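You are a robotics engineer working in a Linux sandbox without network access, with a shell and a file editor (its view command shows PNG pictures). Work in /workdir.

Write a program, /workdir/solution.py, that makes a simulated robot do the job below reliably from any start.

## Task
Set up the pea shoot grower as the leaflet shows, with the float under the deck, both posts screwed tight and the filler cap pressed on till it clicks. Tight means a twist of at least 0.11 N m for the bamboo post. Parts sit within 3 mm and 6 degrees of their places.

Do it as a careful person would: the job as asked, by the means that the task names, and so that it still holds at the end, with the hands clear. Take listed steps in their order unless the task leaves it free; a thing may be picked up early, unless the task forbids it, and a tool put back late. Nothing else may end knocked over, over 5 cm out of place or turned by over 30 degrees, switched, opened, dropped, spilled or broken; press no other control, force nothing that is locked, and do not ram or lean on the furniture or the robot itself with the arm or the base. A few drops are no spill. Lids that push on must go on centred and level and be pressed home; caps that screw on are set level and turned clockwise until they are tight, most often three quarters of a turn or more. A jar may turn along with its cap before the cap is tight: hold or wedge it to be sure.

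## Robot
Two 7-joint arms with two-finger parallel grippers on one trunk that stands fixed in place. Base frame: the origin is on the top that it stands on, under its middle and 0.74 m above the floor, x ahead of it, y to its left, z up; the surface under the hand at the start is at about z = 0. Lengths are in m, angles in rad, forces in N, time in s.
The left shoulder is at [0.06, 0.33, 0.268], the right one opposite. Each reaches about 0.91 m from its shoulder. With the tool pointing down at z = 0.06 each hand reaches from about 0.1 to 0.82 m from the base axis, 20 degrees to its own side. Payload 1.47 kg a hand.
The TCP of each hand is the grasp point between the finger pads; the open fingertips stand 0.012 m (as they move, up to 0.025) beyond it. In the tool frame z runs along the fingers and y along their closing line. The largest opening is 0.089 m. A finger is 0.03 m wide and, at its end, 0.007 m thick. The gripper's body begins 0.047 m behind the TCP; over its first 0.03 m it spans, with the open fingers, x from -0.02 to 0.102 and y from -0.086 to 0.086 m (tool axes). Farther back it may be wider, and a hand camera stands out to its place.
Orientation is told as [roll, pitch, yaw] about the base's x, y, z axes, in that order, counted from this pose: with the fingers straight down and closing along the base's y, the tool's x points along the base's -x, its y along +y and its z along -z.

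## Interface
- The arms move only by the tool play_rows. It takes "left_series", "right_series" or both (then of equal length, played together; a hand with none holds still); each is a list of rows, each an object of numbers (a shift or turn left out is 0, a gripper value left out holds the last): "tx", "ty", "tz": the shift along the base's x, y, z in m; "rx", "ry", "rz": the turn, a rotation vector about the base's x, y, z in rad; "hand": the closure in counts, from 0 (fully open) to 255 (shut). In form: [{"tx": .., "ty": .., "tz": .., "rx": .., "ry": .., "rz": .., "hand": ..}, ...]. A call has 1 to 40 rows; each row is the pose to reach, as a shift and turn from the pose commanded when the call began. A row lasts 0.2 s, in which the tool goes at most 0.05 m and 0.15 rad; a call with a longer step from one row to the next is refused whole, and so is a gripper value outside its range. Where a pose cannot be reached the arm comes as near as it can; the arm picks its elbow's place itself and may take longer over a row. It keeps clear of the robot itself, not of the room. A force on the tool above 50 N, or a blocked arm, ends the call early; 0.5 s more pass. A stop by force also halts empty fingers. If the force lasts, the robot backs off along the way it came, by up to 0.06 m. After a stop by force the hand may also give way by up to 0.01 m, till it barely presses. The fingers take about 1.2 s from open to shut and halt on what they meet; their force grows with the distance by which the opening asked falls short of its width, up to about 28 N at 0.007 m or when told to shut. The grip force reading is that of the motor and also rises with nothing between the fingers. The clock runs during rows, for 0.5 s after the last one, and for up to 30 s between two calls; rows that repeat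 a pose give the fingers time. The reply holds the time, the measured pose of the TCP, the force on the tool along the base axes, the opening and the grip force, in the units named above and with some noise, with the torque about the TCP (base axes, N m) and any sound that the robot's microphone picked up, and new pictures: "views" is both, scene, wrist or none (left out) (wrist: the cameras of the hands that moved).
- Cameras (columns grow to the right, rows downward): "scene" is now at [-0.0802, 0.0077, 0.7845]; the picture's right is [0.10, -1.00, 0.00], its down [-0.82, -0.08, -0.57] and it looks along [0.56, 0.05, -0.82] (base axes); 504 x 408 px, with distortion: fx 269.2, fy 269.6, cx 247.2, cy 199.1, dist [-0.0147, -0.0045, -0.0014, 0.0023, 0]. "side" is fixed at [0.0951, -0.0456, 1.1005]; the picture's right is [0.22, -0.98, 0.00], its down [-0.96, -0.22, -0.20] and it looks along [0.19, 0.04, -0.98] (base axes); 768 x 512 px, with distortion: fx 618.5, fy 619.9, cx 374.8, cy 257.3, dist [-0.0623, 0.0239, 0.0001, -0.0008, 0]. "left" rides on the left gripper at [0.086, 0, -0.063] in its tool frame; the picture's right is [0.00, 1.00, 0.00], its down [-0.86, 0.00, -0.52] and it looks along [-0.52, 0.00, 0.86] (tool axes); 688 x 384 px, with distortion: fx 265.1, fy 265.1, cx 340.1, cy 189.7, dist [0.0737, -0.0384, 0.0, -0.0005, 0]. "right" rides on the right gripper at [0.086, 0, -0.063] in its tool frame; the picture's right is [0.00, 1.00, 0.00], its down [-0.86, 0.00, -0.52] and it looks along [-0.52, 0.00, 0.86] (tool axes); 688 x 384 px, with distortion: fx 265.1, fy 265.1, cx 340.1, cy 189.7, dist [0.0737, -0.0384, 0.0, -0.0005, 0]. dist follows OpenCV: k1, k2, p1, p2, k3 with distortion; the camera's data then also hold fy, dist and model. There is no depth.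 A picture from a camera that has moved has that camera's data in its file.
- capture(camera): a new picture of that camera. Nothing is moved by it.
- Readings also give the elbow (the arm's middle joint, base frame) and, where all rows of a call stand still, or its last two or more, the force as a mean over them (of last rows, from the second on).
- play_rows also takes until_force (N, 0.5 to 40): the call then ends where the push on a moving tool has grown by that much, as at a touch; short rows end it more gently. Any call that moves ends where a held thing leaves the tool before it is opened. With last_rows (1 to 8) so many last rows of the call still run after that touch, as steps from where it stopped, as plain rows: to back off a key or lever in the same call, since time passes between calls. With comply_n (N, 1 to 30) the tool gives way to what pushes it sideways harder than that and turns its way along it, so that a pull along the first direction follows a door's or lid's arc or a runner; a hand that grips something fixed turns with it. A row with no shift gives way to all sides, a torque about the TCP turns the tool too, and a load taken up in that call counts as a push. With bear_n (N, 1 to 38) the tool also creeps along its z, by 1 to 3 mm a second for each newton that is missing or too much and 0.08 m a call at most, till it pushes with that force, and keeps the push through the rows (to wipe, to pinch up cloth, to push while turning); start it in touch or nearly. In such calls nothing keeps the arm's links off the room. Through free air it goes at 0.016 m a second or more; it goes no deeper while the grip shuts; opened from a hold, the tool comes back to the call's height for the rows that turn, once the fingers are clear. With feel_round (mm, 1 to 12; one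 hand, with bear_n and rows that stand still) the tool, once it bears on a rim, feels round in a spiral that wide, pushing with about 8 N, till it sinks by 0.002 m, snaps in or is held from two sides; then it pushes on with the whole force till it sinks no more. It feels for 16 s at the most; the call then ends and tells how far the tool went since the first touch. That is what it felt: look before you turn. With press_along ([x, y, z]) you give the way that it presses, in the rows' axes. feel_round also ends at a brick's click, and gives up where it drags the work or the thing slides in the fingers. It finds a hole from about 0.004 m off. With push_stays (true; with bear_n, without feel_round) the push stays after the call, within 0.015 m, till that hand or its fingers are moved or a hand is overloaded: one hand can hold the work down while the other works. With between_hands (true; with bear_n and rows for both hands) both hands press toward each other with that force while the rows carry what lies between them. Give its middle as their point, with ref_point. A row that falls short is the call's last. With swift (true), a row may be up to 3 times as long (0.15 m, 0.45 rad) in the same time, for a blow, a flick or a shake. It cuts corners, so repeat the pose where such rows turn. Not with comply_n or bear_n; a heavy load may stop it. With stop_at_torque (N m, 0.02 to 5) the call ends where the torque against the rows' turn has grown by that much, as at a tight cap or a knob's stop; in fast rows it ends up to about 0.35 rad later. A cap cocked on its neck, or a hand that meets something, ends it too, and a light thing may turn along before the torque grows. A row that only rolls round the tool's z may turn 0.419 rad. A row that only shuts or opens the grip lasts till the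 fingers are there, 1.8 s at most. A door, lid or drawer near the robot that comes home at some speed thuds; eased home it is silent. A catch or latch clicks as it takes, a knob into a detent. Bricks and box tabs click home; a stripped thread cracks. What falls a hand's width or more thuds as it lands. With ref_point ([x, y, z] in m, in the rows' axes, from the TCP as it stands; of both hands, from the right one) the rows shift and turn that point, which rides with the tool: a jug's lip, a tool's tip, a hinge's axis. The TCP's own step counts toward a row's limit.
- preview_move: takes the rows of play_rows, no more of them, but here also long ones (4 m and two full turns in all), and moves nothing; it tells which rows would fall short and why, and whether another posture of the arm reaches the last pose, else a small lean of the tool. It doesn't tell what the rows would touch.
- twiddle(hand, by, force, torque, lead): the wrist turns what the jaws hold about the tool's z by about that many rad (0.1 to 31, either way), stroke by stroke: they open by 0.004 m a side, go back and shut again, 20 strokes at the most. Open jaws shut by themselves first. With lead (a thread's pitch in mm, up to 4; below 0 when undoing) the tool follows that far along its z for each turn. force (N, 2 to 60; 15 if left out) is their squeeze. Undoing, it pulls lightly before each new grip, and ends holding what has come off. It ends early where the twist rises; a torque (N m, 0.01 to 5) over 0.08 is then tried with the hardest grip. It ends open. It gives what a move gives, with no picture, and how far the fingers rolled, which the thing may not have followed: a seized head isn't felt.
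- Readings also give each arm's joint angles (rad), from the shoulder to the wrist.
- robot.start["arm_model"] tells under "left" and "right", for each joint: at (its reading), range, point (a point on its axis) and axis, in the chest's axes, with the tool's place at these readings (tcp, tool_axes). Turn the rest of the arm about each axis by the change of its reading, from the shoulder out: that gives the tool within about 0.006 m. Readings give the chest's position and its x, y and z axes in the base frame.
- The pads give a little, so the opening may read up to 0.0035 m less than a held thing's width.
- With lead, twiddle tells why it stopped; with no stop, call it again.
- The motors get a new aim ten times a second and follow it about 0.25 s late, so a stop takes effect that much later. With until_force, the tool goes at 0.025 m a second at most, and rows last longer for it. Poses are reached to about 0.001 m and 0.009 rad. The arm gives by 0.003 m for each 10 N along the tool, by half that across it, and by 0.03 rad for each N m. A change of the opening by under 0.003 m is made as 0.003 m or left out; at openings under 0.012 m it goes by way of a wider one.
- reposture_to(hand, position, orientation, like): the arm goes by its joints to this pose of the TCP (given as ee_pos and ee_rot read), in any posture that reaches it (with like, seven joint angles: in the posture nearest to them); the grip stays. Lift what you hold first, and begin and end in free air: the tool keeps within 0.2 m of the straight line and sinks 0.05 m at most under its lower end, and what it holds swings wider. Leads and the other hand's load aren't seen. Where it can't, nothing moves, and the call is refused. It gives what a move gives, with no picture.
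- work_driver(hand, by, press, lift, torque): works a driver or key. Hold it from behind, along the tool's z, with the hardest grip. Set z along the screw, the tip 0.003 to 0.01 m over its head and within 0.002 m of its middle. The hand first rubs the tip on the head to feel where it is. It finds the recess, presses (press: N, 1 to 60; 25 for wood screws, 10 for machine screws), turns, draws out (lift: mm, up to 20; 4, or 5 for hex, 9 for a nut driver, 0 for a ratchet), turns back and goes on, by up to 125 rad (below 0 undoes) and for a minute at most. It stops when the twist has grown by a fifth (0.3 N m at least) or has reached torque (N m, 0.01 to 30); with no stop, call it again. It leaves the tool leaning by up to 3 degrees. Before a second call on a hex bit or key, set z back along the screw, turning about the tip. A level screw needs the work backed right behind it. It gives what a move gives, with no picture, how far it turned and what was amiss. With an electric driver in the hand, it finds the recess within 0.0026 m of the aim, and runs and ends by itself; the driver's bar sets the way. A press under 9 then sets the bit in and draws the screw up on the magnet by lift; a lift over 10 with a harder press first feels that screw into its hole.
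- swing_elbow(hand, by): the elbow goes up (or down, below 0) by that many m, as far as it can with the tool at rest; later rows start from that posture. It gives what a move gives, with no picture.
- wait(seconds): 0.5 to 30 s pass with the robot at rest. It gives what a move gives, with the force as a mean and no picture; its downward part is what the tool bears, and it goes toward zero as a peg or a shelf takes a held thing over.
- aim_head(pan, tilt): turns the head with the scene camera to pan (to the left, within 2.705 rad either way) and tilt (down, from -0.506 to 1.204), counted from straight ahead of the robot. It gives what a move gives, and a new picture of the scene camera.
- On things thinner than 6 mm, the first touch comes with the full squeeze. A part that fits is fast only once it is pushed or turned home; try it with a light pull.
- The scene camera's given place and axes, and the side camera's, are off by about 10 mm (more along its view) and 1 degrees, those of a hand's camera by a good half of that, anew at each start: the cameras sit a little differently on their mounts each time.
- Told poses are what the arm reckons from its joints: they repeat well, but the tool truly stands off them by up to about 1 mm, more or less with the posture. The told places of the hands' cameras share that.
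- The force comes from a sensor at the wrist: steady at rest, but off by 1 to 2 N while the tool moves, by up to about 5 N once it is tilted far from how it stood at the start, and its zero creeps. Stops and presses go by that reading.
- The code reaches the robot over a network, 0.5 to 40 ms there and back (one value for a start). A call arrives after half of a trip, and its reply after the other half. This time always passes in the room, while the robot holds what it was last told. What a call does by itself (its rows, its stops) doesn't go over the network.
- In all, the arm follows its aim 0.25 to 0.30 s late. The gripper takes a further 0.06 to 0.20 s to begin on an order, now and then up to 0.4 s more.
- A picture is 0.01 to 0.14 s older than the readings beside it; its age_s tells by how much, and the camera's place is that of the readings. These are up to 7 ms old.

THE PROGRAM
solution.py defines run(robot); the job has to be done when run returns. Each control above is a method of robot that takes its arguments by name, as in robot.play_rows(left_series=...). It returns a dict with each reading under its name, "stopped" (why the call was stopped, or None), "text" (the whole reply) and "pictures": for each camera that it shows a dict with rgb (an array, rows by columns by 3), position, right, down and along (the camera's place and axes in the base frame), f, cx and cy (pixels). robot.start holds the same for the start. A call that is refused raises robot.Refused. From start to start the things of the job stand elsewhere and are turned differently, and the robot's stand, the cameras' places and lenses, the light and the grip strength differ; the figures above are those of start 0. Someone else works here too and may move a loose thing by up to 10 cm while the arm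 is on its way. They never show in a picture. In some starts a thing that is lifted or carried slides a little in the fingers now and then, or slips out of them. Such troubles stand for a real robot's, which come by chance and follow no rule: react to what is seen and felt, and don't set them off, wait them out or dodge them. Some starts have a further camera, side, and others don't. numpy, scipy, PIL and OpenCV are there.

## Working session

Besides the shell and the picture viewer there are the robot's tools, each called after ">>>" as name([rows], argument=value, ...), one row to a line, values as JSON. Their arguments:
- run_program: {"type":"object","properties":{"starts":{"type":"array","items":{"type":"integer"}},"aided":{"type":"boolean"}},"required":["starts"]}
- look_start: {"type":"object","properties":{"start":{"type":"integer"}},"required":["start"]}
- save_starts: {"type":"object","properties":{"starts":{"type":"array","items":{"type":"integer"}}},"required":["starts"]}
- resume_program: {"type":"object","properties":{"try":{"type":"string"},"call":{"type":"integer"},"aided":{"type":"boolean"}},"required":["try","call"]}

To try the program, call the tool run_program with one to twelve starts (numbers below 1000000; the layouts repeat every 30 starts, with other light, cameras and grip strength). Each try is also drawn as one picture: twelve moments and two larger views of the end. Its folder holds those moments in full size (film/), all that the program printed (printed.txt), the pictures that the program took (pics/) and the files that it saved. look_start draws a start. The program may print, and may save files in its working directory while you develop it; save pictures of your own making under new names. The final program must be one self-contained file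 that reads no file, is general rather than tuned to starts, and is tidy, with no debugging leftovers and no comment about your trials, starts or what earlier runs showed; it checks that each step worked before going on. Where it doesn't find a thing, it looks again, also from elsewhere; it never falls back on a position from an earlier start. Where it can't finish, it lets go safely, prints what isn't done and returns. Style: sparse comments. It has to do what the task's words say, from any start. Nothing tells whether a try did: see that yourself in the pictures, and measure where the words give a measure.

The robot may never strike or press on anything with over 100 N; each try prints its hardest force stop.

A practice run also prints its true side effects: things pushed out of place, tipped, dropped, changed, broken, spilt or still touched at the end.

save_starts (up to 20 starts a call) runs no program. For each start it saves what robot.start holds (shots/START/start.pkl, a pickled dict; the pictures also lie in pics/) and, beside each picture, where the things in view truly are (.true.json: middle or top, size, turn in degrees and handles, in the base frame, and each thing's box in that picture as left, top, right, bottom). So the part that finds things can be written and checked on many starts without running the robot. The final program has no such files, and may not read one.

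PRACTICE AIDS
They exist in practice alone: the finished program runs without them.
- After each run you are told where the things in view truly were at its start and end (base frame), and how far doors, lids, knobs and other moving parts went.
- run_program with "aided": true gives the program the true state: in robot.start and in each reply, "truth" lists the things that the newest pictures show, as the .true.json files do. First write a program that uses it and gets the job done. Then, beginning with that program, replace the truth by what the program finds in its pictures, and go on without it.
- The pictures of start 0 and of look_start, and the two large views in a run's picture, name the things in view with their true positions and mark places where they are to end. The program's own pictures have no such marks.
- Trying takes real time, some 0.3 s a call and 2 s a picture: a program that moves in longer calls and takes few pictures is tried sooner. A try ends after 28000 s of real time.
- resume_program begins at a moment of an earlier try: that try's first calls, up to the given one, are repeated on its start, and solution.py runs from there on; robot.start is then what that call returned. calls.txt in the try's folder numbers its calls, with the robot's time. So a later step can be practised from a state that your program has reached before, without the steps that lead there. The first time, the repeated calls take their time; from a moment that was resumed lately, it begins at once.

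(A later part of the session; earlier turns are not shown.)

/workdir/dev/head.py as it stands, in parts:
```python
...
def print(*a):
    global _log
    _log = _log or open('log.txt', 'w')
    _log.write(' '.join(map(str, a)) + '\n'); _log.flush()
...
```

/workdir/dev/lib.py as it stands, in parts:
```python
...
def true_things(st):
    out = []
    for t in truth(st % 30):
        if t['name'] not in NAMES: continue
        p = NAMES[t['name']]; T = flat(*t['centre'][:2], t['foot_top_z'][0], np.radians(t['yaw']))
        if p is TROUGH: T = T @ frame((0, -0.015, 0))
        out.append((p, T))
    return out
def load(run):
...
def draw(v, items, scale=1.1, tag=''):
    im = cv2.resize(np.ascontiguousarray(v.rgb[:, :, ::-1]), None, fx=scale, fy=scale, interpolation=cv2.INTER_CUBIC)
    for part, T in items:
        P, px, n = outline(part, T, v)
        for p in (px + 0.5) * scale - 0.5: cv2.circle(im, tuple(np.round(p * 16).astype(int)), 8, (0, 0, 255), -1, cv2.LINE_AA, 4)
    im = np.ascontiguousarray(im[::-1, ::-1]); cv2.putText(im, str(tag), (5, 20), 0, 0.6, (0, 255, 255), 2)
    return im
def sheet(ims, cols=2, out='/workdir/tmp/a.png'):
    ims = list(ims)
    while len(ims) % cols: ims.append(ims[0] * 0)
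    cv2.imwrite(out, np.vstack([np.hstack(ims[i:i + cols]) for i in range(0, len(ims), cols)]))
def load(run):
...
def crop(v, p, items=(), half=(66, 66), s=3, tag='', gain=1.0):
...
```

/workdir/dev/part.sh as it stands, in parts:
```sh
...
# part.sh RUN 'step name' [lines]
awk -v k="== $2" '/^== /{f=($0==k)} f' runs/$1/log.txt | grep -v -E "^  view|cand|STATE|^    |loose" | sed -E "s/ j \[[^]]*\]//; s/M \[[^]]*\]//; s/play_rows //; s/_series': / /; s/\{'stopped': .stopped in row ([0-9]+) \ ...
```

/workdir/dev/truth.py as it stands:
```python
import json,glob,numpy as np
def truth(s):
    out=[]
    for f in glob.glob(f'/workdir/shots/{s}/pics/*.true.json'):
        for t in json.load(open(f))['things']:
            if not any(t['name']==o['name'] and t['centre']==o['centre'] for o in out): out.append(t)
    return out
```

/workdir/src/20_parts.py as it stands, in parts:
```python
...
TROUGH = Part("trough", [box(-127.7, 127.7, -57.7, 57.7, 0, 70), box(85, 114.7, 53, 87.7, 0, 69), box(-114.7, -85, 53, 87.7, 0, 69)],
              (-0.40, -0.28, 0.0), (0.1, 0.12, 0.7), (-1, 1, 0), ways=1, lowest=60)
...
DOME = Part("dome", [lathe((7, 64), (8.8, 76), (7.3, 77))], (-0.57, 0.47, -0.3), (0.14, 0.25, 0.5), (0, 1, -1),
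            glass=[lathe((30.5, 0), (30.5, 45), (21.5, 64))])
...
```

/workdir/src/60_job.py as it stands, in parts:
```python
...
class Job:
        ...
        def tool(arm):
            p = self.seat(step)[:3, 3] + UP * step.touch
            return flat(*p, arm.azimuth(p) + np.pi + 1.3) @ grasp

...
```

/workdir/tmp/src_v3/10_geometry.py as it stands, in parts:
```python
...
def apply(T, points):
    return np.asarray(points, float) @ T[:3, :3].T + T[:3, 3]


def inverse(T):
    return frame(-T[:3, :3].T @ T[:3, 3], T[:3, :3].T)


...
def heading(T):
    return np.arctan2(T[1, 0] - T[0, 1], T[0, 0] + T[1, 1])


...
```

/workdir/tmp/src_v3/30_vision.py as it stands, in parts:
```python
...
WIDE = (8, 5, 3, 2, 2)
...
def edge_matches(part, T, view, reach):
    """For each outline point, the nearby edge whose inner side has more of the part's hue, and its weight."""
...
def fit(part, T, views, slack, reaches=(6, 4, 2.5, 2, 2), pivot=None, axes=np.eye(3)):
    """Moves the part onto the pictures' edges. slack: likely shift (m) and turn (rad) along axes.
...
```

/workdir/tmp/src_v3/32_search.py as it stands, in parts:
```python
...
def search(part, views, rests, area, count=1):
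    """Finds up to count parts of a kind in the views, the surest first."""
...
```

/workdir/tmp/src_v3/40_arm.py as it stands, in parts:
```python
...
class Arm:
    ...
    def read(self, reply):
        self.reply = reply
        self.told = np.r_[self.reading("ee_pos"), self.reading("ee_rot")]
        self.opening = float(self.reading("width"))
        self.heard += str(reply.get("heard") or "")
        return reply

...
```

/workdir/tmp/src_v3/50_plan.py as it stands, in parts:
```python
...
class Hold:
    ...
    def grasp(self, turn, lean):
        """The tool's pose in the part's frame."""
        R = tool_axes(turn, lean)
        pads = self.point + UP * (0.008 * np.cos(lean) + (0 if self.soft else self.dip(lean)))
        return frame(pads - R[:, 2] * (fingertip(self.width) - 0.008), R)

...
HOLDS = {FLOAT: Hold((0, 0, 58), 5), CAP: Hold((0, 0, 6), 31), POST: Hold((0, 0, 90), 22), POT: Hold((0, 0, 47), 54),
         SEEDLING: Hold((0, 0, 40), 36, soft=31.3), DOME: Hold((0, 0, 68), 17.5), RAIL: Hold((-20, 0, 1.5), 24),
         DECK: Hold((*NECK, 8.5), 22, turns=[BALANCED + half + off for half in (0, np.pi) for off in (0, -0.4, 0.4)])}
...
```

```bash
cd /workdir; cat dev/part.sh; python3 dev/sum.py 029_start102 | cut -c1-420 | tail -12; awk '/^== seedling/{p=1} /^== rail/{p=0} p' runs/029_start102/log.txt | grep -E "^==|^#|: " | sed -E 's/\{.(left|right)_series.: /{/; s/ j \[[^]]*\]//; s/play_rows//' | cut -c1-260 | head -90
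```

```text
#!/bin/bash
# part.sh RUN 'step name' [lines]
awk -v k="== $2" '/^== /{f=($0==k)} f' runs/$1/log.txt | grep -v -E "^  view|cand|STATE|^    |loose" | sed -E "s/ j \[[^]]*\]//; s/M \[[^]]*\]//; s/play_rows //; s/_series': / /; s/\{'stopped': .stopped in row ([0-9]+) \([a-z ]*\): (.{22}).*/STOP \1 \2/; s/, 'views': 'wrist'//; s/ \| yaw/ y/; s/'until_force': /uf/; s/[{}']//g" | cut -c1-150 | head -${3:-60}
post cl 0.94/0.56/0.7 ih [0. 0.2 0.7] [0.2 0.1 -0.] 0.90 lo [-0.4 1.6 -0.3] CK [0.0 0.2] 0.96/0.44 TW 18.78 CK [0.4 0.2] 0.93/0.47
post cl 0.99/0.47/1.3 ih [-0. -0.1 0.1] [-0.3 0.2 0.] 0.86 lo [0.0 0.7 -1.0] CK [-0.2 0.3] 0.99/0.57 TW 18.675 CK [-0.3 0.7] 0.98/0.53
pot cl 0.81/0.35/0.2 ih [-0.2 -0.2 0.3] [-0.2 0.1 0.] 0.76 lo [-0.2 -0.5 -0.8] CK [0.8 0.1] 0.93/0.38
pot cl 0.91/0.28/0.4 ih [-0.2 -0.1 0.3] [0. -0.2 -0.] 0.66 lo [0.2 0.3 -0.8] CK [0.3 1.2] 0.99/0.49
pot cl 0.00/0.02/0.0 !! it is no longer where it was seen cl 0.97/0.36/0.1 ih [-0.1 -0.2 0.2] [-0.2 0. -0.] 0.68 lo [0.8 0.0 -0.5] CK [0.8 -0.0] 0.88/0.45
seed cl 0.98/0.33/0.5 ih [0.2 -0. 0.7] [-0.1 -0.2 -0.] 0.66 lo [0.1 -0.2 0.0] CK [-0.4 2.3] 0.51/0.29
seed cl 1.00/0.27/0.3 ih [0.1 0.1 0.5] [0. -0.1 0.] 0.65 lo [0.1 -0.3 0.1] CK [-2.2 0.1] 0.76/0.12
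seed cl 1.00/0.32/0.4 ih [0.1 -0.1 0.3] [-0.1 -0.1 0.] 0.52 lo [0.8 -0.8 0.5] CK [-0.3 1.6] 0.56/0.02
dome cl 0.92/0.37/1.0 ih [0. -0.1 0.2] [-0.5 0.4 0.] 1.00 lo [0.5 -0.4 0.2] CK [-0.2 0.9] 1.00/0.63
dome cl 1.00/0.52/0.2 ih [-0. -0.1 0.1] [-0.1 0.1 0.] 1.00 lo [0.5 -0.0 0.1] CK [-0.2 -0.7] 1.00/0.65
dome cl 1.00/0.38/0.5 ih [-0. -0. 0.] [4.1 -0.6 0.] 0.00 !! it is not in the fingers as it should be cl 1.00/0.44/1.1 ih [-0. -0.1 0.1] [0.1 0.3 -0.] 1.00 lo [0.7 -0.0 -0.2] CK [0.3 0.6] 1.00/0.49
rail cl 0.97/0.71/0.5 ih [-0.1 0.1 0.5] [0. -0.3 -0.2] 0.73 lo [0.9 -0.5 -0.7] ih [-0. 0. 0.1] [0. -0.1 0.] 0.74 CK [1.7 -0.3] 0.76/0.49
== seedling
#143 t480  {9, 'views': 'wrist'} -> [0.254, -0.2018, 0.1268] [0.005, -0.3, 2.092] F [0.46, -0.57, 0.36] M [-0.02, 0.16, 0.05] w 0.0504 0.0 
#144 t480  {1} -> [0.2541, -0.2015, 0.1149] [-0.007, -0.306, 2.096] F [1.0, 0.1, 0.2] M [-0.01, 0.14, 0.05] w 0.0504 0.1 
#145 t484  {13, 'until_force': 4} -> [0.2541, -0.2015, 0.0661] [-0.002, -0.297, 2.094] F [1.3, 0.2, 0.7] M [-0.06, 0.16, 0.07] w 0.0504 0.0 
#146 t485  {2} -> [0.2541, -0.2016, 0.0661] [0.0, -0.293, 2.101] F [0.89, 0.01, 0.27] M [-0.03, 0.09, 0.05] w 0.0339 6.1 
#147 t488  {15, 'views': 'wrist'} -> [0.2705, -0.0421, 0.1533] [0.004, -0.304, 1.829] F [1.53, -0.07, -0.16] M [0.0, 0.19, 0.07] w 0.0339 5.8 
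#148 t489  {1} -> [0.2696, -0.0411, 0.1543] [0.005, -0.286, 1.829] F [1.3, -0.5, -0.2] M [0.05, 0.18, 0.06] w 0.0339 6.3 
#149 t496  {31, 'until_force': 3.5} -> [0.27, -0.0421, 0.109] [0.005, -0.295, 1.827] F [1.2, 0.0, 0.1] M [-0.01, 0.17, 0.07] w 0.0339 5.9 
#150 t497  {2} -> [0.27, -0.0421, 0.1089] [0.005, -0.295, 1.827] F [1.18, -0.05, 0.17] M [0.01, 0.16, 0.07] w 0.0372 0.2 
#151 t498  {2} -> [0.27, -0.0421, 0.1089] [0.005, -0.295, 1.827] F [1.18, -0.07, 0.26] M [-0.02, 0.18, 0.08] w 0.044 0.0 
#152 t501  {8, 'views': 'wrist'} -> [0.2697, -0.0422, 0.1857] [0.005, -0.295, 1.827] F [1.08, 0.03, 0.29] M [-0.01, 0.16, 0.06] w 0.044 0.1 
== seedling
#154 t504  {11, 'views': 'wrist'} -> [0.243, -0.2825, 0.1269] [0.0, -0.148, 2.881] F [1.33, -0.3, 0.07] M [-0.07, 0.16, 0.01] w 0.0501 0.0 
#155 t504  {1} -> [0.2438, -0.2825, 0.1142] [0.001, -0.15, 2.881] F [1.0, 0.2, 0.2] M [-0.03, 0.15, 0.02] w 0.0501 0.1 
#156 t507  {12, 'until_force': 4} -> [0.2435, -0.2823, 0.0677] [0.001, -0.15, 2.881] F [1.1, 0.2, 0.6] M [-0.05, 0.15, 0.02] w 0.0501 0.0 
#157 t509  {2} -> [0.2435, -0.2823, 0.0678] [0.0, -0.15, 2.881] F [0.98, 0.19, 0.75] M [-0.02, 0.15, 0.02] w 0.0339 5.9 
#158 t514  {19, 'views': 'wrist'} -> [0.3451, -0.0156, 0.155] [-0.006, -0.147, -2.88] F [1.3, -0.05, 0.2] M [0.02, 0.16, 0.01] w 0.0339 5.8 
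#159 t514  {1} -> [0.345, -0.0156, 0.1557] [0.004, -0.148, -2.881] F [1.1, -0.1, 0.0] M [0.01, 0.17, -0.01] w 0.0339 5.9 
#160 t521  {33, 'until_force': 3.5} -> [0.3453, -0.0159, 0.1073] [-0.003, -0.148, -2.88] F [1.1, 0.1, 1.1] M [-0.09, 0.16, 0.0] w 0.0339 5.4 
#161 t523  {2} -> [0.3453, -0.0159, 0.1072] [-0.003, -0.148, -2.88] F [1.16, 0.31, 0.47] M [-0.05, 0.16, 0.02] w 0.0372 0.0 
#162 t524  {2} -> [0.3453, -0.0159, 0.1072] [-0.003, -0.148, -2.88] F [1.17, 0.38, 0.23] M [-0.05, 0.15, 0.01] w 0.044 0.0 
#163 t526  {7, 'views': 'wrist'} -> [0.3446, -0.0159, 0.1808] [-0.003, -0.148, -2.88] F [1.13, 0.13, 0.79] M [0.01, 0.18, 0.0] w 0.044 0.1 
== seedling
#165 t530  {14, 'views': 'wrist'} -> [0.2337, -0.3693, 0.1271] [-0.003, -0.302, 2.355] F [1.32, -0.41, 0.1] M [-0.01, 0.22, 0.06] w 0.0501 0.1 
#166 t530  {1} -> [0.2338, -0.3698, 0.1157] [-0.003, -0.304, 2.355] F [0.8, -0.1, 0.0] M [0.01, 0.13, 0.04] w 0.0501 0.1 
#167 t533  {13, 'until_force': 4} -> [0.2346, -0.37, 0.0655] [-0.003, -0.302, 2.355] F [1.2, 0.1, 0.2] M [-0.02, 0.17, 0.05] w 0.0501 0.0 
#168 t535  {2} -> [0.2344, -0.3699, 0.0656] [0.002, -0.297, 2.353] F [1.39, -0.05, 0.74] M [0.01, 0.2, 0.04] w 0.0339 7.3 
#169 t540  {23, 'views': 'wrist'} -> [0.4195, -0.0013, 0.1519] [-0.004, -0.307, 1.832] F [1.27, 0.02, -0.17] M [-0.03, 0.14, 0.05] w 0.0339 6.8 
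#170 t541  {1} -> [0.4201, -0.0009, 0.153] [0.009, -0.3, 1.838] F [1.0, 0.1, 0.0] M [-0.02, 0.14, 0.05] w 0.0339 7.1 
#171 t549  {31, 'until_force': 3.5} -> [0.4209, -0.0019, 0.1087] [0.0, -0.295, 1.84] F [1.6, 0.1, 0.3] M [-0.02, 0.22, 0.07] w 0.03 21.0 {'stopped': "stopped in row 31 (right hand): the force on the tool changed by as much as was asked; the commanded pose now 
#172 t550  {2} -> [0.4209, -0.0019, 0.1086] [0.0, -0.295, 1.84] F [1.46, 0.05, 0.32] M [-0.02, 0.21, 0.07] w 0.0364 0.1 
#173 t551  {2} -> [0.4209, -0.0019, 0.1086] [0.0, -0.295, 1.84] F [1.47, 0.04, 0.23] M [-0.01, 0.23, 0.07] w 0.0437 0.1 
#174 t553  {8, 'views': 'wrist'} -> [0.4202, -0.002, 0.1853] [0.0, -0.295, 1.84] F [0.93, -0.24, 0.47] M [0.04, 0.13, 0.04] w 0.0437 0.0 
== dome
#176 t556  {9, 'views': 'wrist'} -> [0.4597, -0.2241, 0.1279] [0.002, -0.001, 2.615] F [1.61, -0.28, 0.37] M [-0.02, 0.22, 0.01] w 0.0316 0.0 
#177 t557  {1} -> [0.4605, -0.2239, 0.1161] [0.002, -0.001, 2.615] F [1.1, 0.1, 0.3] M [0.0, 0.18, 0.0] w 0.0316 0.1 
#178 t558  {6, 'until_force': 4} -> [0.4608, -0.2251, 0.0959] [0.002, -0.001, 2.615] F [1.0, 0.2, 1.0] M [-0.02, 0.16, 0.01] w 0.0316 0.1 
#179 t560  {2} -> [0.4606, -0.2242, 0.096] [0.002, -0.001, 2.615] F [0.91, 0.13, 0.59] M [-0.02, 0.16, 0.01] w 0.0176 28.1 
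#180 t564  {18, 'views': 'wrist'} -> [0.266, -0.0385, 0.2035] [0.002, 0.002, 2.88] F [1.12, -0.07, -0.3] M [0.02, 0.16, 0.01] w 0.0176 28.1 
#181 t565  {1} -> [0.2686, -0.038, 0.2046] [0.003, -0.007, 2.88] F [1.1, 0.1, 0.0] M [-0.02, 0.16, 0.0] w 0.0176 27.8 
#182 t572  {33, 'until_force': 3.5} -> [0.2687, -0.0371, 0.1608] [0.012, -0.005, 2.88] F [1.1, 0.0, 1.1] M [-0.02, 0.19, 0.01] w 0.0176 27.8 {'stopped': "stopped in row 31 (right hand): the force on the tool changed by as much as was asked; the commanded pose 
#183 t573  {2} -> [0.2687, -0.037, 0.1608] [0.012, -0.005, 2.88] F [1.15, 0.11, 0.62] M [-0.02, 0.18, 0.01] w 0.026 0.2 
#184 t575  {6, 'views': 'wrist'} -> [0.2686, -0.037, 0.208] [0.012, -0.005, 2.88] F [1.31, 0.04, 0.64] M [-0.02, 0.22, 0.01] w 0.026 0.1 
== dome
#186 t578  {11, 'views': 'wrist'} -> [0.4494, -0.3082, 0.1276] [-0.002, -0.002, -2.616] F [1.22, -0.42, 0.15] M [0.0, 0.13, 0.01] w 0.0308 0.1 
#187 t578  {1} -> [0.4486, -0.308, 0.1156] [-0.002, -0.003, -2.616] F [0.9, 0.0, 0.8] M [0.01, 0.15, 0.01] w 0.0308 0.0 
#188 t580  {5, 'until_force': 4} -> [0.4498, -0.3081, 0.0961] [-0.002, -0.003, -2.616] F [0.9, -0.3, 0.4] M [0.03, 0.13, 0.01] w 0.0308 0.0 
#189 t582  {2} -> [0.4499, -0.3081, 0.0962] [-0.002, -0.003, -2.616] F [0.87, -0.31, 0.35] M [0.05, 0.13, 0.02] w 0.0176 28.1 
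#190 t586  {21, 'views': 'wrist'} -> [0.3401, -0.0167, 0.2033] [0.004, -0.002, -1.84] F [0.83, 0.18, -0.25] M [-0.01, 0.13, 0.01] w 0.0176 27.9 
#191 t587  {1} -> [0.3422, -0.0162, 0.2045] [0.004, -0.002, -1.838] F [1.0, -0.1, -0.1] M [0.02, 0.15, 0.01] w 0.0176 28.1 
#192 t594  {32, 'until_force': 3.5} -> [0.3427, -0.0164, 0.1612] [0.002, -0.002, -1.839] F [0.3, 0.2, 0.8] M [0.0, 0.12, 0.01] w 0.0176 27.9 {'stopped': "stopped in row 31 (right hand): the force on the tool changed by as much as was asked; the commanded pose 
#193 t595  {2} -> [0.3427, -0.0164, 0.1612] [0.002, -0.002, -1.839] F [0.44, 0.12, 0.44] M [-0.01, 0.07, 0.01] w 0.026 0.0 
#194 t597  {6, 'views': 'wrist'} -> [0.3423, -0.0171, 0.2077] [0.002, -0.002, -1.839] F [1.06, -0.34, 0.61] M [0.07, 0.21, 0.01] w 0.026 0.0 
== dome
#196 t602  {20, 'views': 'wrist'} -> [0.4395, -0.3924, 0.1268] [-0.002, -0.005, 2.361] F [1.12, -0.02, 0.65] M [-0.05, 0.15, 0.02] w 0.0311 0.0 
#197 t603  {1} -> [0.4382, -0.3927, 0.1145] [0.0, -0.005, 2.352] F [0.8, -0.1, 0.8] M [0.02, 0.12, 0.02] w 0.0308 0.1 
#198 t604  {5, 'until_force': 4} -> [0.4388, -0.3924, 0.0963] [-0.002, -0.005, 2.352] F [1.0, 0.3, 0.5] M [-0.04, 0.16, 0.01] w 0.0308 0.0 
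#199 t606  {2} -> [0.4388, -0.3924, 0.0962] [-0.002, -0.005, 2.352] F [0.89, 0.24, 0.54] M [-0.03, 0.15, 0.01] w 0.0176 27.4 
#200 t611  {23, 'views': 'wrist'} -> [0.4213, 0.0038, 0.2036] [0.0, 0.0, 2.094] F [1.29, -0.08, -0.05] M [0.06, 0.21, 0.02] w 0.0176 27.6 
dome: it is not in the fingers as it should be
#201 t616  {21} -> [0.4382, -0.3923, 0.1206] [0.0, 0.0, 2.349] F [1.0, -0.5, 0.3] M [0.07, 0.16, 0.01] w 0.0176 29.0 
#202 t620  {17, 'until_force': 3.5} -> [0.4395, -0.3918, 0.0956] [-0.004, -0.005, 2.354] F [0.6, 0.4, 0.0] M [-0.05, 0.09, 0.01] w 0.0176 27.6 
#203 t621  {2} -> [0.4394, -0.3922, 0.0959] [-0.004, -0.004, 2.354] F [0.6, -0.08, 0.13] M [0.02, 0.09, 0.01] w 0.026 0.1 
#204 t623  {6, 'views': 'wrist'} -> [0.4395, -0.392, 0.1421] [-0.005, -0.004, 2.354] F [0.99, 0.17, 0.45] M [0.01, 0.12, 0.01] w 0.026 0.1 
#205 t626  {11, 'views': 'wrist'} -> [0.4007, -0.3304, 0.2794] [0.002, -0.004, -2.901] F [0.84, 0.13, 0.5] M [0.01, 0.15, 0.02] w 0.0888 0.1 
#206 t629  {14, 'views': 'wrist'} -> [0.331, -0.3291, 0.2796] [0.002, 0.401, -1.571] F [0.84, 0.04, 0.46] M [0.0, 0.11, 0.06] w 0.0888 0.1 
#208 t632  {9, 'views': 'wrist'} -> [0.3565, -0.0739, 0.1735] [-0.007, 0.501, -1.311] F [0.97, 0.65, -0.19] M [-0.01, 0.1, 0.07] w 0.0888 0.1 
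#210 t637  {23} -> [0.4208, -0.3267, 0.1359] [0.0, 0.097, 2.272] F [0.5, 0.1, 0.3] M [0.0, 0.07, 0.0] w 0.0311 0.1 
#211 t639  {8, 'views': 'wrist'} -> [0.438, -0.3924, 0.1282] [0.005, 0.002, 1.581] F [0.28, -0.03, -0.08] M [-0.02, 0.06, 0.01] w 0.0311 0.1 
#212 t640  {1} -> [0.4369, -0.394, 0.1158] [-0.003, 0.001, 1.573] F [0.5, 0.2, 0.6] M [-0.02, 0.1, 0.01] w 0.0311 0.0 
#213 t642  {6, 'until_force': 4} -> [0.4365, -0.3929, 0.0965] [-0.003, 0.001, 1.573] F [0.4, 0.2, 0.4] M [-0.03, 0.07, 0.01] w 0.0308 0.0 
#214 t643  {2} -> [0.4364, -0.3929, 0.0965] [-0.003, 0.001, 1.573] F [0.52, 0.21, 0.43] M [-0.02, 0.11, 0.01] w 0.0176 28.0 
#215 t648  {23, 'views': 'wrist'} -> [0.4217, 0.0052, 0.2029] [-0.005, 0.002, 2.089] F [0.49, 0.17, 0.04] M [0.0, 0.06, 0.01] w 0.0176 27.9 
#216 t649  {1} -> [0.4188, 0.0029, 0.2043] [-0.008, -0.007, 2.091] F [0.5, 0.0, 0.4] M [0.02, 0.08, 0.02] w 0.0176 27.9 
#217 t656  {33, 'until_force': 3.5} -> [0.4194, 0.004, 0.1612] [-0.006, 0.002, 2.091] F [1.0, 0.2, 1.4] M [-0.01, 0.14, 0.0] w 0.0176 27.9 {'stopped': "stopped in row 32 (right hand): the force on the tool changed by as much as was asked; the commanded pose no
#218 t658  {2} -> [0.4194, 0.004, 0.1611] [-0.006, 0.002, 2.091] F [0.89, 0.15, 1.02] M [-0.01, 0.15, 0.01] w 0.026 0.1 
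#219 t659  {6, 'views': 'wrist'} -> [0.4188, 0.0036, 0.2072] [-0.006, 0.002, 2.091] F [0.64, -0.09, 0.44] M [-0.02, 0.08, 0.02] w 0.026 0.1 
```

```bash
cd /workdir; awk '/^== post/{p=1} p' runs/029_start109/log.txt | sed -E 's/\{.(left|right)_series.: /{/; s/play_rows//' | cut -c1-300 | sed -n 14,48p
```

```text
#74 t184  {1} -> [0.213, 0.2318, 0.216] [-0.004, -0.152, 2.571] F [-0.3, 0.3, -0.6] M [-0.07, -0.04, 0.0] w 0.0219 28.1 j [ 0.5 -0.9  0.   2.8  0.   1.5 -0. ] 
#75 t188  {19, 'until_force': 3.5} -> [0.2123, 0.2318, 0.1932] [-0.003, -0.153, 2.57] F [-0.4, 0.4, 0.0] M [0.01, 0.04, 0.0] w 0.0219 27.8 j [ 0.5 -0.9  0.1  2.8  0.   1.4 -0. ] {'stopped': "stopped in row 17 (left hand): the force on the tool changed by as much as was asked; the commanded pose now 
  lowered to [-0.0 0.3 0.1 | yaw -75.3 tilt 0.13,-0.14]
#76 t189  {2} -> [0.2125, 0.2313, 0.1932] [-0.003, -0.153, 2.57] F [-0.22, 0.38, -0.15] M [-0.04, -0.01, 0.0] w 0.0305 0.0 j [ 0.5 -0.9  0.1  2.8  0.   1.4 -0. ] 
#77 t192  {8, 'views': 'wrist'} -> [0.2121, 0.2314, 0.2719] [-0.003, -0.153, 2.57] F [-0.22, 0.27, -0.22] M [-0.04, 0.0, 0.0] w 0.0305 0.1 j [ 0.5 -0.9  0.   2.6  0.   1.6 -0. ] 
  view 37 left bias [-0.6 -0.1 -0.1 -0.8 -1.1  2.3]
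  track trough [305.3 156.7 -0.0 | yaw -2.7 tilt 0.00,0.00] share 0.99 moved 0.1
  CHECK flat [-0.1 0.2 0.0 | yaw 0.0 tilt 0.00,0.00] share 0.93 colour 0.47
#78 t196  {17} -> [0.3609, 0.3999, 0.3302] [0.002, -0.004, 0.595] F [0.3, -0.3, -0.1] M [0.03, 0.03, 0.0] w 0.0305 0.0 j [ 1.  -1.  -0.7  2.2 -0.6  1.7 -2.1] 
#79 t200  {19, 'views': 'wrist'} -> [0.2091, 0.2328, 0.2542] [-0.002, 0.005, -0.531] F [0.3, 0.66, -0.25] M [0.02, 0.02, -0.01] w 0.0356 0.1 j [ 1.3  0.4  0.   1.5 -0.   1.3 -1.3] 
  view 38 right bias [-0.6  0.6  0.2 -0.  -0.5  1.7]
  track trough [305.5 157.2 -0.0 | yaw -2.7 tilt 0.00,0.00] share 0.78 moved 0.5
#80 t201  {1} -> [0.2087, 0.2329, 0.2424] [0.0, -0.007, -0.53] F [-0.1, 0.4, -0.4] M [-0.05, -0.03, -0.01] w 0.0356 0.1 j [ 1.3  0.4  0.   1.5 -0.   1.3 -1.3] 
#81 t203  {14, 'until_force': 4} -> [0.2095, 0.2326, 0.2093] [0.0, -0.007, -0.53] F [0.1, 0.0, -0.2] M [0.02, 0.01, 0.0] w 0.0356 0.0 j [ 1.3  0.4  0.   1.6 -0.   1.2 -1.3] {'right hand out of reach, approached as far as the arm can': 'row 10 (row 10: the arm would meet the other arm; short by 0.004
post: the fingers did not get there
#82 t205  {4} -> [0.2094, 0.2323, 0.2592] [0.0, -0.007, -0.53] F [0.0, 0.1, -0.7] M [0.0, -0.01, -0.01] w 0.0356 0.0 j [ 1.3  0.4  0.1  1.5 -0.   1.3 -1.3] 
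#83 t206  {3, 'views': 'wrist'} -> [0.2101, 0.2337, 0.2546] [-0.002, 0.005, -0.539] F [0.25, 0.4, -0.46] M [-0.05, 0.07, 0.0] w 0.0356 0.0 j [ 1.3  0.4  0.1  1.5 -0.   1.3 -1.3] 
  view 39 right bias [-0.7  0.7  0.4  0.6 -0.8  1.1]
  track trough [305.8 157.6 -0.0 | yaw -2.6 tilt 0.00,0.00] share 0.87 moved 0.5
#84 t206  {1} -> [0.2101, 0.233, 0.2424] [-0.005, -0.002, -0.525] F [0.1, -0.1, -0.4] M [0.03, -0.01, 0.0] w 0.0356 0.0 j [ 1.3  0.4  0.1  1.5 -0.   1.3 -1.3] 
#85 t209  {13, 'until_force': 4} -> [0.2099, 0.2339, 0.2104] [-0.005, -0.002, -0.525] F [0.2, 0.0, -0.2] M [0.02, 0.03, -0.02] w 0.0356 0.0 j [ 1.3  0.4  0.1  1.6 -0.   1.2 -1.3] {'right hand out of reach, approached as far as the arm can': 'row 9 (row 9: the arm would meet the other arm; short by 0
post: the fingers did not get there
#86 t210  {4} -> [0.2102, 0.2333, 0.2603] [-0.002, 0.0, -0.536] F [0.0, 0.2, -0.7] M [-0.01, -0.02, -0.01] w 0.0356 0.0 j [ 1.3  0.4  0.1  1.5 -0.   1.3 -1.3] 
#87 t211  {3, 'views': 'wrist'} -> [0.21, 0.2331, 0.2546] [-0.002, 0.0, -0.525] F [0.17, 0.32, -0.3] M [-0.03, 0.04, -0.01] w 0.0356 0.1 j [ 1.2  0.4  0.1  1.5 -0.   1.3 -1.3] 
  view 40 right bias [-0.8  0.6  0.4  0.4 -0.9 -0.7]
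  track trough [305.6 157.4 -0.0 | yaw -2.5 tilt 0.00,0.00] share 0.81 moved 0.3
#88 t212  {1} -> [0.21, 0.2333, 0.2433] [-0.002, 0.0, -0.525] F [0.1, 0.2, -0.3] M [0.0, 0.01, -0.01] w 0.0356 0.1 j [ 1.2  0.4  0.1  1.5 -0.   1.3 -1.3] 
#89 t215  {14, 'until_force': 4} -> [0.2093, 0.2336, 0.2108] [-0.002, 0.0, -0.525] F [-0.1, -0.2, -0.2] M [0.03, -0.02, -0.01] w 0.0356 0.1 j [ 1.3  0.4  0.   1.6 -0.   1.2 -1.3] {'right hand out of reach, approached as far as the arm can': 'row 10 (row 10: the arm would meet the other arm; short by
post: the fingers did not get there
#90 t216  {4} -> [0.2097, 0.2332, 0.2608] [0.0, 0.0, -0.525] F [0.3, -0.3, -1.0] M [0.06, 0.03, 0.0] w 0.0356 0.0 j [ 1.3  0.4  0.   1.5 -0.   1.3 -1.3] 
#91 t217  {3, 'views': 'wrist'} -> [0.2094, 0.2336, 0.2544] [-0.002, 0.0, -0.525] F [-0.14, -0.13, -0.18] M [0.07, -0.03, -0.01] w 0.0356 0.2 j [ 1.3  0.4  0.   1.5 -0.   1.3 -1.3] 
  view 41 right bias [-0.7  0.6  0.3  0.4 -0.9 -0.7]
  track trough [305.6 157.4 -0.0 | yaw -2.5 tilt 0.00,0.00] share 0.76 moved 0.1
#92 t218  {1} -> [0.2097, 0.2332, 0.2424] [-0.002, 0.0, -0.525] F [-0.2, 0.2, -0.2] M [-0.03, -0.02, 0.0] w 0.0356 0.0 j [ 1.3  0.4  0.1  1.5 -0.   1.3 -1.3] 
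#93 t220  {13, 'until_force': 4} -> [0.2097, 0.2335, 0.2103] [-0.002, 0.0, -0.525] F [0.1, 0.1, 0.1] M [0.0, 0.0, 0.01] w 0.0356 0.0 j [ 1.3  0.4  0.1  1.6 -0.   1.2 -1.3] {'right hand out of reach, approached as far as the arm can': 'row 9 (row 9: the arm would meet the other arm; short by 0.004 m 
```

```bash
cd /workdir; grep "^#171" runs/029_start102/log.txt | cut -c200-900; echo; grep -h -E "until_force.: 3.5" runs/02[4-9]*/log.txt | grep -E "w 0.03[0-5]" | grep stopped | awk '{for(i=1;i<=NF;i++) if($i=="w") print $(i+1),$(i+2)}' | sort | uniq -c | sort -k3,3n | head -8; echo; grep -n -B7 -A8 "left the tool" runs/029_start106/log.txt | grep -v cand | sed -E 's/\{.(left|right)_series.: /{/; s/play_rows//; s/ j \[[^]]*\]//' | cut -c1-520; grep -h -o "left the tool.\{0,10\}" runs/*/printed.txt | wc -l; grep "left the tool" runs/*/printed.txt | cut -c1-110
```

```text
] {'stopped': "stopped in row 31 (right hand): the force on the tool changed by as much as was asked; the commanded pose now lies on the row's line, as far along as the tool got", 'stopped in row 31 (right hand)': "the force on the tool changed by as much as was asked; the commanded pose now lies on the row's line, as far along as the tool got"}

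      1 0.0344 4.9
      1 0.0344 5.4
      1 0.0343 5.5
      1 0.0345 5.8
      1 0.0339 6.3
      1 0.0338 6.5
      1 0.0345 6.6
      1 0.0337 6.8

199-  plan 0.36 left [231.8 307.4 120.2 | yaw 180.0 tilt 8.56,-0.00] [444.4 -57.5 189.1 | yaw 140.0 tilt 6.56,-5.50]
200-#67 t157  {10, 'views': 'wrist'} -> [0.232, 0.3083, 0.1839] [-0.007, -0.152, -3.141] F [-0.46, 0.88, -0.02] M [-0.03, 0.0, -0.01] w 0.0361 0.0 
201-  view 35 left bias [-0.6 -0.7 -0.5  0.  -3.4 -0.9]
202-  close look [229.3 306.7 4.1 | yaw 0.0 tilt 0.00,0.00] share 0.99 colour 0.45 moved 0.7
203-#68 t157  {1} -> [0.2325, 0.3066, 0.1722] [0.002, -0.153, 3.141] F [-0.2, 0.1, -0.1] M [-0.02, -0.01, 0.01] w 0.0361 0.1 
204-#69 t161  {13, 'until_force': 4} -> [0.2326, 0.3073, 0.1206] [0.002, -0.153, 3.141] F [0.0, 0.3, -0.2] M [-0.04, 0.01, 0.02] w 0.0361 0.0 
205-#70 t162  {2} -> [0.2325, 0.3074, 0.1205] [0.002, -0.153, 3.141] F [-0.02, 0.25, -0.09] M [-0.04, 0.01, 0.01] w 0.022 28.0 
206:#71 t164  {24, 'views': 'wrist'} -> [0.2323, 0.3077, 0.2267] [0.002, -0.15, 3.142] F [0.1, 0.1, 0.1] M [-0.02, 0.03, 0.0] w 0.0 17.0 {'stopped': 'stopped in row 5 (left hand): the held thing left the tool; the commanded pose is now the measured one', 'stopped in row 5 (left hand)': 'the held thing left the tool; the commanded pose is now the measured one'}
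207:post: stopped in row 5 (left hand): the held thing left the tool; the commanded pose is now the measured one
208-#72 t165  {4} -> [0.2322, 0.308, 0.2765] [0.002, -0.152, 3.142] F [0.0, 0.3, -0.3] M [-0.04, 0.02, -0.01] w 0.0 22.3 
209-#73 t167  {7, 'views': 'wrist'} -> [0.4008, 0.3306, 0.2808] [0.0, -0.002, 2.899] F [0.5, 0.16, -0.09] M [-0.02, -0.01, 0.01] w 0.0889 0.1 
210-  view 36 left bias [-0.5 -0.7 -0.2  0.1 -3.3 -1.4]
211-#74 t170  {14, 'views': 'wrist'} -> [0.3304, 0.3305, 0.28] [0.0, 0.398, 1.574] F [0.55, -0.01, -0.11] M [0.0, 0.12, -0.04] w 0.0889 0.0 
212-  view 37 left bias [-0.6 -0.5 -0.2 -0.5 -2.5  0.2]
6
runs/015_start0/printed.txt:t675 rail: stopped in row 4 (left hand): the held thing left the tool; the command
runs/015_start32/printed.txt:t497 seedling: stopped in row 3 (right hand): the held thing left the tool; the c
runs/015_start32/printed.txt:t528 seedling: stopped in row 8 (right hand): the held thing left the tool; the c
runs/024_start42/printed.txt:t797 rail: stopped in row 5 (left hand): the held thing left the tool;
runs/024_start45/printed.txt:t766 rail: stopped in row 4 (left hand): the held thing left the tool;
runs/029_start106/printed.txt:t164 post: stopped in row 5 (left hand): the held thing left the tool;
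```

```bash
cd /workdir; grep -B3 "dome: it is not in" runs/029_start10[27]/log.txt | grep -E "view|in hand" | cut -c1-150; python3 - <<'E'
exec(open('/workdir/dev/lib.py').read())
import re
ims=[]
for r in ('029_start102','029_start107'):
    L=open(f'runs/{r}/log.txt').read().split('dome: it is not in')[0]
    k=int(re.findall(r'  view (\d+)',L)[-1]); V=load(r)
    ims+= [draw(V[k],[],tag=r)]
L=open('runs/029_start106/log.txt').read().split('left the tool')[0]
k=int(re.findall(r'  view (\d+)',L)[-1]); V=load('029_start106'); ims+=[draw(V[k],[],tag=k),draw(V[k+2],[],tag=k+2)]
sheet(ims)
E
```

```text
runs/029_start102/log.txt-#200 t611 play_rows {'right_series': 23, 'views': 'wrist'} -> [0.4213, 0.0038, 0.2036] [0.0, 0.0, 2.094] F [1.29, -0.08, -0.
runs/029_start102/log.txt-  view 77 right bias [-0.7 -0.4  0.2 -1.3 -0.8  0. ]
runs/029_start102/log.txt-  in hand [-0. -0.  0.] [ 4.1 -0.6  0. ] share 0.00
runs/029_start107/log.txt-#198 t621 play_rows {'right_series': 30, 'views': 'wrist'} -> [0.2554, -0.0335, 0.2041] [-0.003, -0.002, -2.213] F [0.65, 0.
runs/029_start107/log.txt-  view 76 right bias [ 0.3 -0.3  0.3  1.4  0.1 -0.7]
runs/029_start107/log.txt-  in hand [ 0.  -0.   0.1] [ 1.8 -0.4  0. ] share 0.14
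```

View /workdir/tmp/a.png

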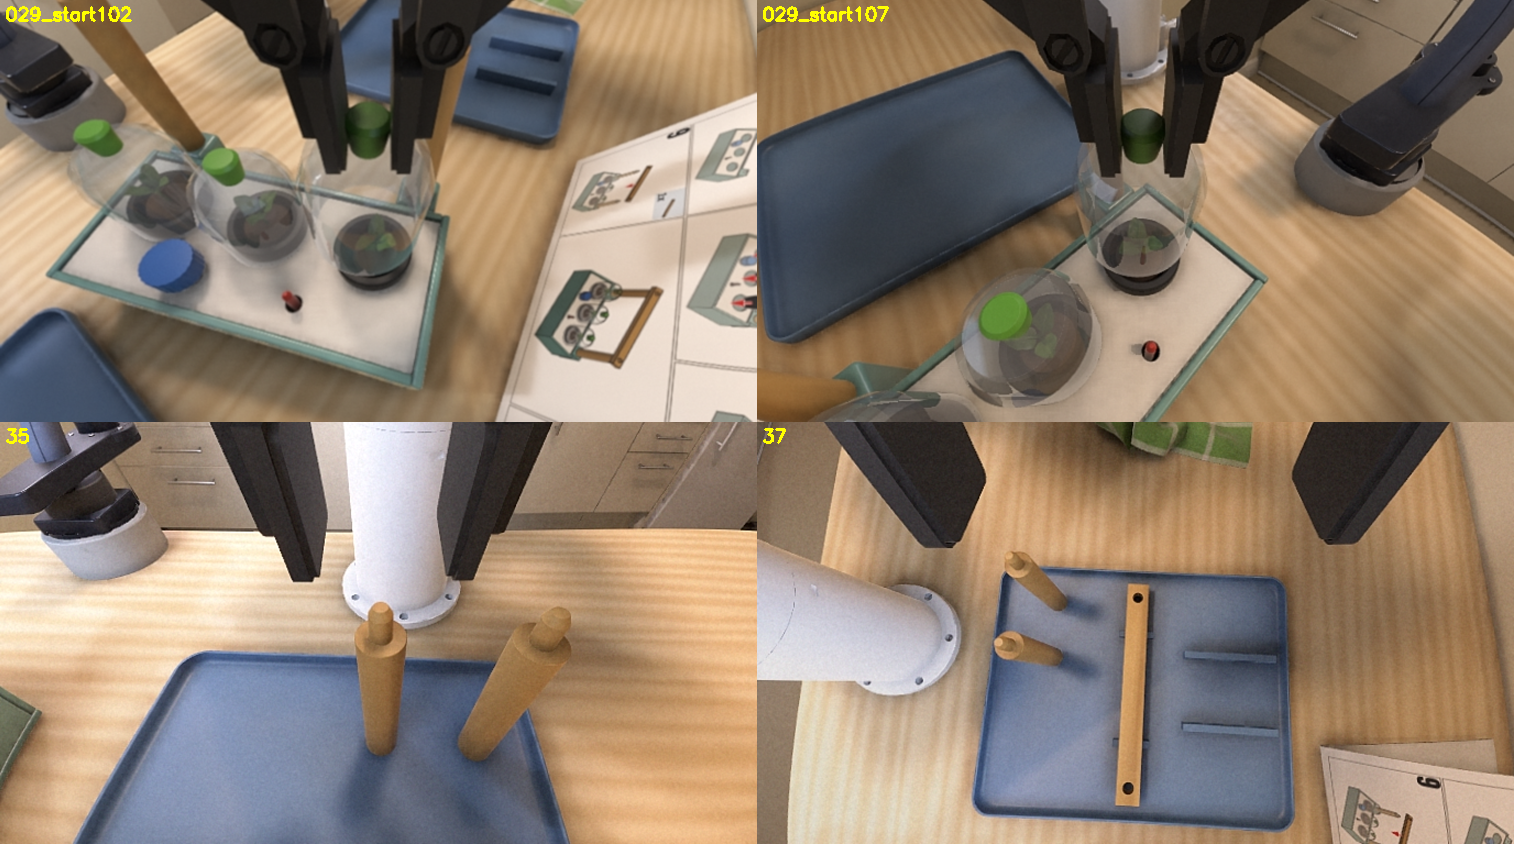

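```bash
cd /workdir; python3 - <<'E'
import glob,re
rows=[]
for f in sorted(glob.glob('runs/*/log.txt')):
    prev=None; part=None
    for l in open(f):
        if l.startswith('== '): part=l[3:].strip()
        m=re.search(r' w (\S+) (\S+) j',l)
        if not m: continue
        w,g=float(m[1]),float(m[2])
        if part=='seedling' and prev and 0.03<prev[0]<0.036 and prev[1]>2 and ('stopped' in l or g>8): print(f[5:16],l.split()[0],prev,(w,g),'stop' if 'stopped' in l else '')
        if part=='seedling' and 0.03<w<0.036 and g>2: rows.append(g)
        prev=(w,g)
import numpy as np; print(len(rows),np.percentile(rows,[0,5,50,95,99,100]))
E
sed -n 168,176p runs/029_start102/calls.txt | cut -c1-200; ls runs/029_start102 runs/029_start102/film; cat runs/029_start102/printed.txt; ls tmp/*.py | head -80
```

```text
015_start0/ #130 (0.0344, 3.5) (0.0333, 13.1) stop
015_start32 #146 (0.0348, 3.4) (0.0332, 0.1) stop
015_start32 #160 (0.0343, 4.1) (0.0328, 0.1) stop
016_start38 #137 (0.0348, 6.4) (0.0332, 0.0) stop
024_start40 #141 (0.0324, 19.8) (0.034, 0.0) stop
024_start41 #163 (0.0336, 17.9) (0.0344, 0.8) stop
024_start42 #227 (0.0329, 19.9) (0.0341, 0.0) stop
024_start44 #177 (0.0341, 18.3) (0.0341, 0.0) stop
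027_start47 #140 (0.0345, 6.9) (0.0345, 6.6) stop
027_start56 #159 (0.034, 8.9) (0.034, 8.9) 
027_start56 #160 (0.034, 8.9) (0.034, 9.2) 
027_start56 #161 (0.034, 9.2) (0.034, 8.8) 
027_start56 #169 (0.034, 9.8) (0.034, 9.3) 
027_start56 #170 (0.034, 9.3) (0.034, 9.6) 
027_start56 #171 (0.034, 9.6) (0.034, 8.8) 
027_start74 #172 (0.0337, 7.3) (0.0337, 6.8) stop
027_start74 #185 (0.0337, 8.0) (0.0337, 8.1) 
027_start74 #186 (0.0337, 8.1) (0.0337, 9.1) 
029_start10 #172 (0.0338, 6.2) (0.0338, 6.5) stop
029_start10 #171 (0.0339, 7.1) (0.03, 21.0) stop
029_start10 #154 (0.0345, 5.6) (0.0345, 5.8) stop
029_start10 #140 (0.0339, 6.8) (0.0339, 6.3) stop
029_start10 #139 (0.0344, 5.1) (0.0344, 5.4) stop
029_start10 #162 (0.0339, 5.3) (0.0326, 13.8) stop
029_start11 #140 (0.0344, 5.5) (0.0344, 4.9) stop
029_start11 #157 (0.0343, 5.6) (0.0343, 5.5) stop
029_start11 #168 (0.034, 4.7) (0.0321, 13.9) stop
413 [ 2.1   2.3   5.4   7.94 17.42 20.1 ]
168 535.3 s play_rows
169 540.5 s play_rows
170 541.2 s play_rows
171 549.1 s play_rows
172 550.0 s play_rows
173 551.2 s play_rows
174 553.3 s play_rows
175 553.6 s preview_move
176 555.9 s play_rows
runs/029_start102:
calls.txt
film
film.png
log.txt
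pics
printed.txt
shots.pkl
solution.py
states.pkl

runs/029_start102/film:
00_0s.png
01_25s.png
02_45s.png
03_74s.png
04_103s.png
05_127s.png
06_165s.png
07_260s.png
08_388s.png
09_483s.png
10_572s.png
11_704s.png
t436 pot: it is no longer where it was seen
t611 dome: it is not in the fingers as it should be
real 1297 cpu 28
tmp/acc.py
tmp/an28.py
tmp/c1.py
tmp/c2.py
tmp/c3.py
tmp/c4.py
tmp/c5.py
tmp/c6.py
tmp/c7.py
tmp/c8.py
tmp/c9.py
tmp/col.py
tmp/dg.py
tmp/dry.py
tmp/e1.py
tmp/e2.py
tmp/ih.py
tmp/m1.py
tmp/m2.py
tmp/m3.py
tmp/m4.py
tmp/m5.py
tmp/m6.py
tmp/pm.py
tmp/sv.py
tmp/sv2.py
tmp/sv3.py
tmp/t1.py
tmp/t2.py
tmp/t3.py
tmp/t4.py
tmp/t5.py
tmp/tail_drop.py
tmp/tail_soft.py
tmp/v1.py
tmp/v2.py
tmp/v3.py
tmp/v4.py
```

```bash
cd /workdir; cat > tmp/v1.py <<'E'
exec(open('/workdir/dev/lib.py').read())
import re
ims=[]
for r,k in (('029_start102',77),('029_start107',76),('029_start102',71)):
    V=load(r); v=V[k]
    g=HOLDS[DOME].grasp(0,0); T=v.tool@inverse(g)
    for hue in ((0,1,-1),(-0.5,1,-0.5),(-0.8,1.3,-0.5)):
        DOME.hue=np.array(hue); P,at,n,w=edge_matches(DOME,T,v,5); print(r,k,hue,len(P),w.sum().round(1),fit(DOME,T,[v],[.0004,.0004,.001,.01,.01,0],WIDE)[1])
    ims.append(crop(v,apply(T,(0,0,.07)),[(DOME,T)],half=(50,50),s=5))
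sheet(ims,3)
for s in range(30):
    T=[T for p,T in true_things(s) if p is TROUGH][0]; print(s,(T[:2,3]*1000).round(),np.degrees(heading(T)).round(),end=' | ')
E
python3 tmp/v1.py; cat tmp/dry.py
```

```text
029_start102 77 (0, 1, -1) 30 17.0 0.0
029_start102 77 (-0.5, 1, -0.5) 30 17.0 0.0
029_start102 77 (-0.8, 1.3, -0.5) 30 17.0 0.0
029_start107 76 (0, 1, -1) 29 21.0 0.5862068965517241
029_start107 76 (-0.5, 1, -0.5) 29 21.0 0.5862068965517241
029_start107 76 (-0.8, 1.3, -0.5) 29 21.0 0.5862068965517241
029_start102 71 (0, 1, -1) 30 30.0 1.0
029_start102 71 (-0.5, 1, -0.5) 30 29.9 1.0
029_start102 71 (-0.8, 1.3, -0.5) 30 30.0 1.0
0 [315.  19.] -85.0 | 1 [344.  34.] 25.0 | 2 [318.  12.] -162.0 | 3 [328.   0.] -10.0 | 4 [331.  35.] -94.0 | 5 [348.  13.] -47.0 | 6 [316.   4.] -21.0 | 7 [ 301. -107.] -22.0 | 8 [297.  92.] 147.0 | 9 [309.  33.] 99.0 | 10 [326.  -0.] 17.0 | 11 [343.  14.] -83.0 | 12 [346. -30.] 15.0 | 13 [376.  -0.] -18.0 | 14 [353. -15.] 123.0 | 15 [330.  25.] -146.0 | 16 [338.   8.] -175.0 | 17 [330.  -7.] -171.0 | 18 [367.  81.] -162.0 | 19 [306. 157.] -3.0 | 20 [320.  34.] -112.0 | 21 [344.  48.] -163.0 | 22 [360. -49.] -166.0 | 23 [335.  22.] -158.0 | 24 [279.  65.] 172.0 | 25 [318.  31.] -89.0 | 26 [ 322. -119.] 2.0 | 27 [328. 101.] 13.0 | 28 [353.  28.] 147.0 | 29 [339.  62.] -150.0 | exec(open('/workdir/dev/lib.py').read())
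import builtins
class R:
    Refused = KeyError
    def __init__(s): s.start = pickle.load(open('/workdir/shots/0/start.pkl', 'rb'))
Arm.reaches = lambda s, *a: True
Job.use = lambda s, a: setattr(s, "arm", a)
Job.inspect = lambda s: None
for st in eval(sys.argv[1]):
    j = Job(R()); tt = true_things(st)
    j.fitted[BASE] = Thing(TROUGH, [T for p, T in tt if p is TROUGH][0]); j.loose = [Thing(p, T) for p, T in tt if p is not TROUGH]
    out = []; t0 = time.time()
    for step in STEPS:
        th = min((t for t in j.loose if t.part is step.part), key=lambda t: abs(t.pose[1, 3]), default=None)
        if th is None: out.append('none'); j.fitted[step] = Thing(step.part, j.seat(step)); continue
        try:
            A, B = j.plan(step, th); out.append('%s%+.2f' % (j.arm.side[0], np.arcsin(-A[2, 0] * -1)))
        except Failed: out.append('FAIL')
        j.loose.remove(th); th.pose = j.seat(step); j.fitted[step] = th
        if step.part is POST: out[-1] += '(%.2f)' % np.linalg.norm(th.pose[:2, 3] - j.arms[0].shoulder)
    print(st, ' '.join(out), '%.0fs' % (time.time() - t0))
```

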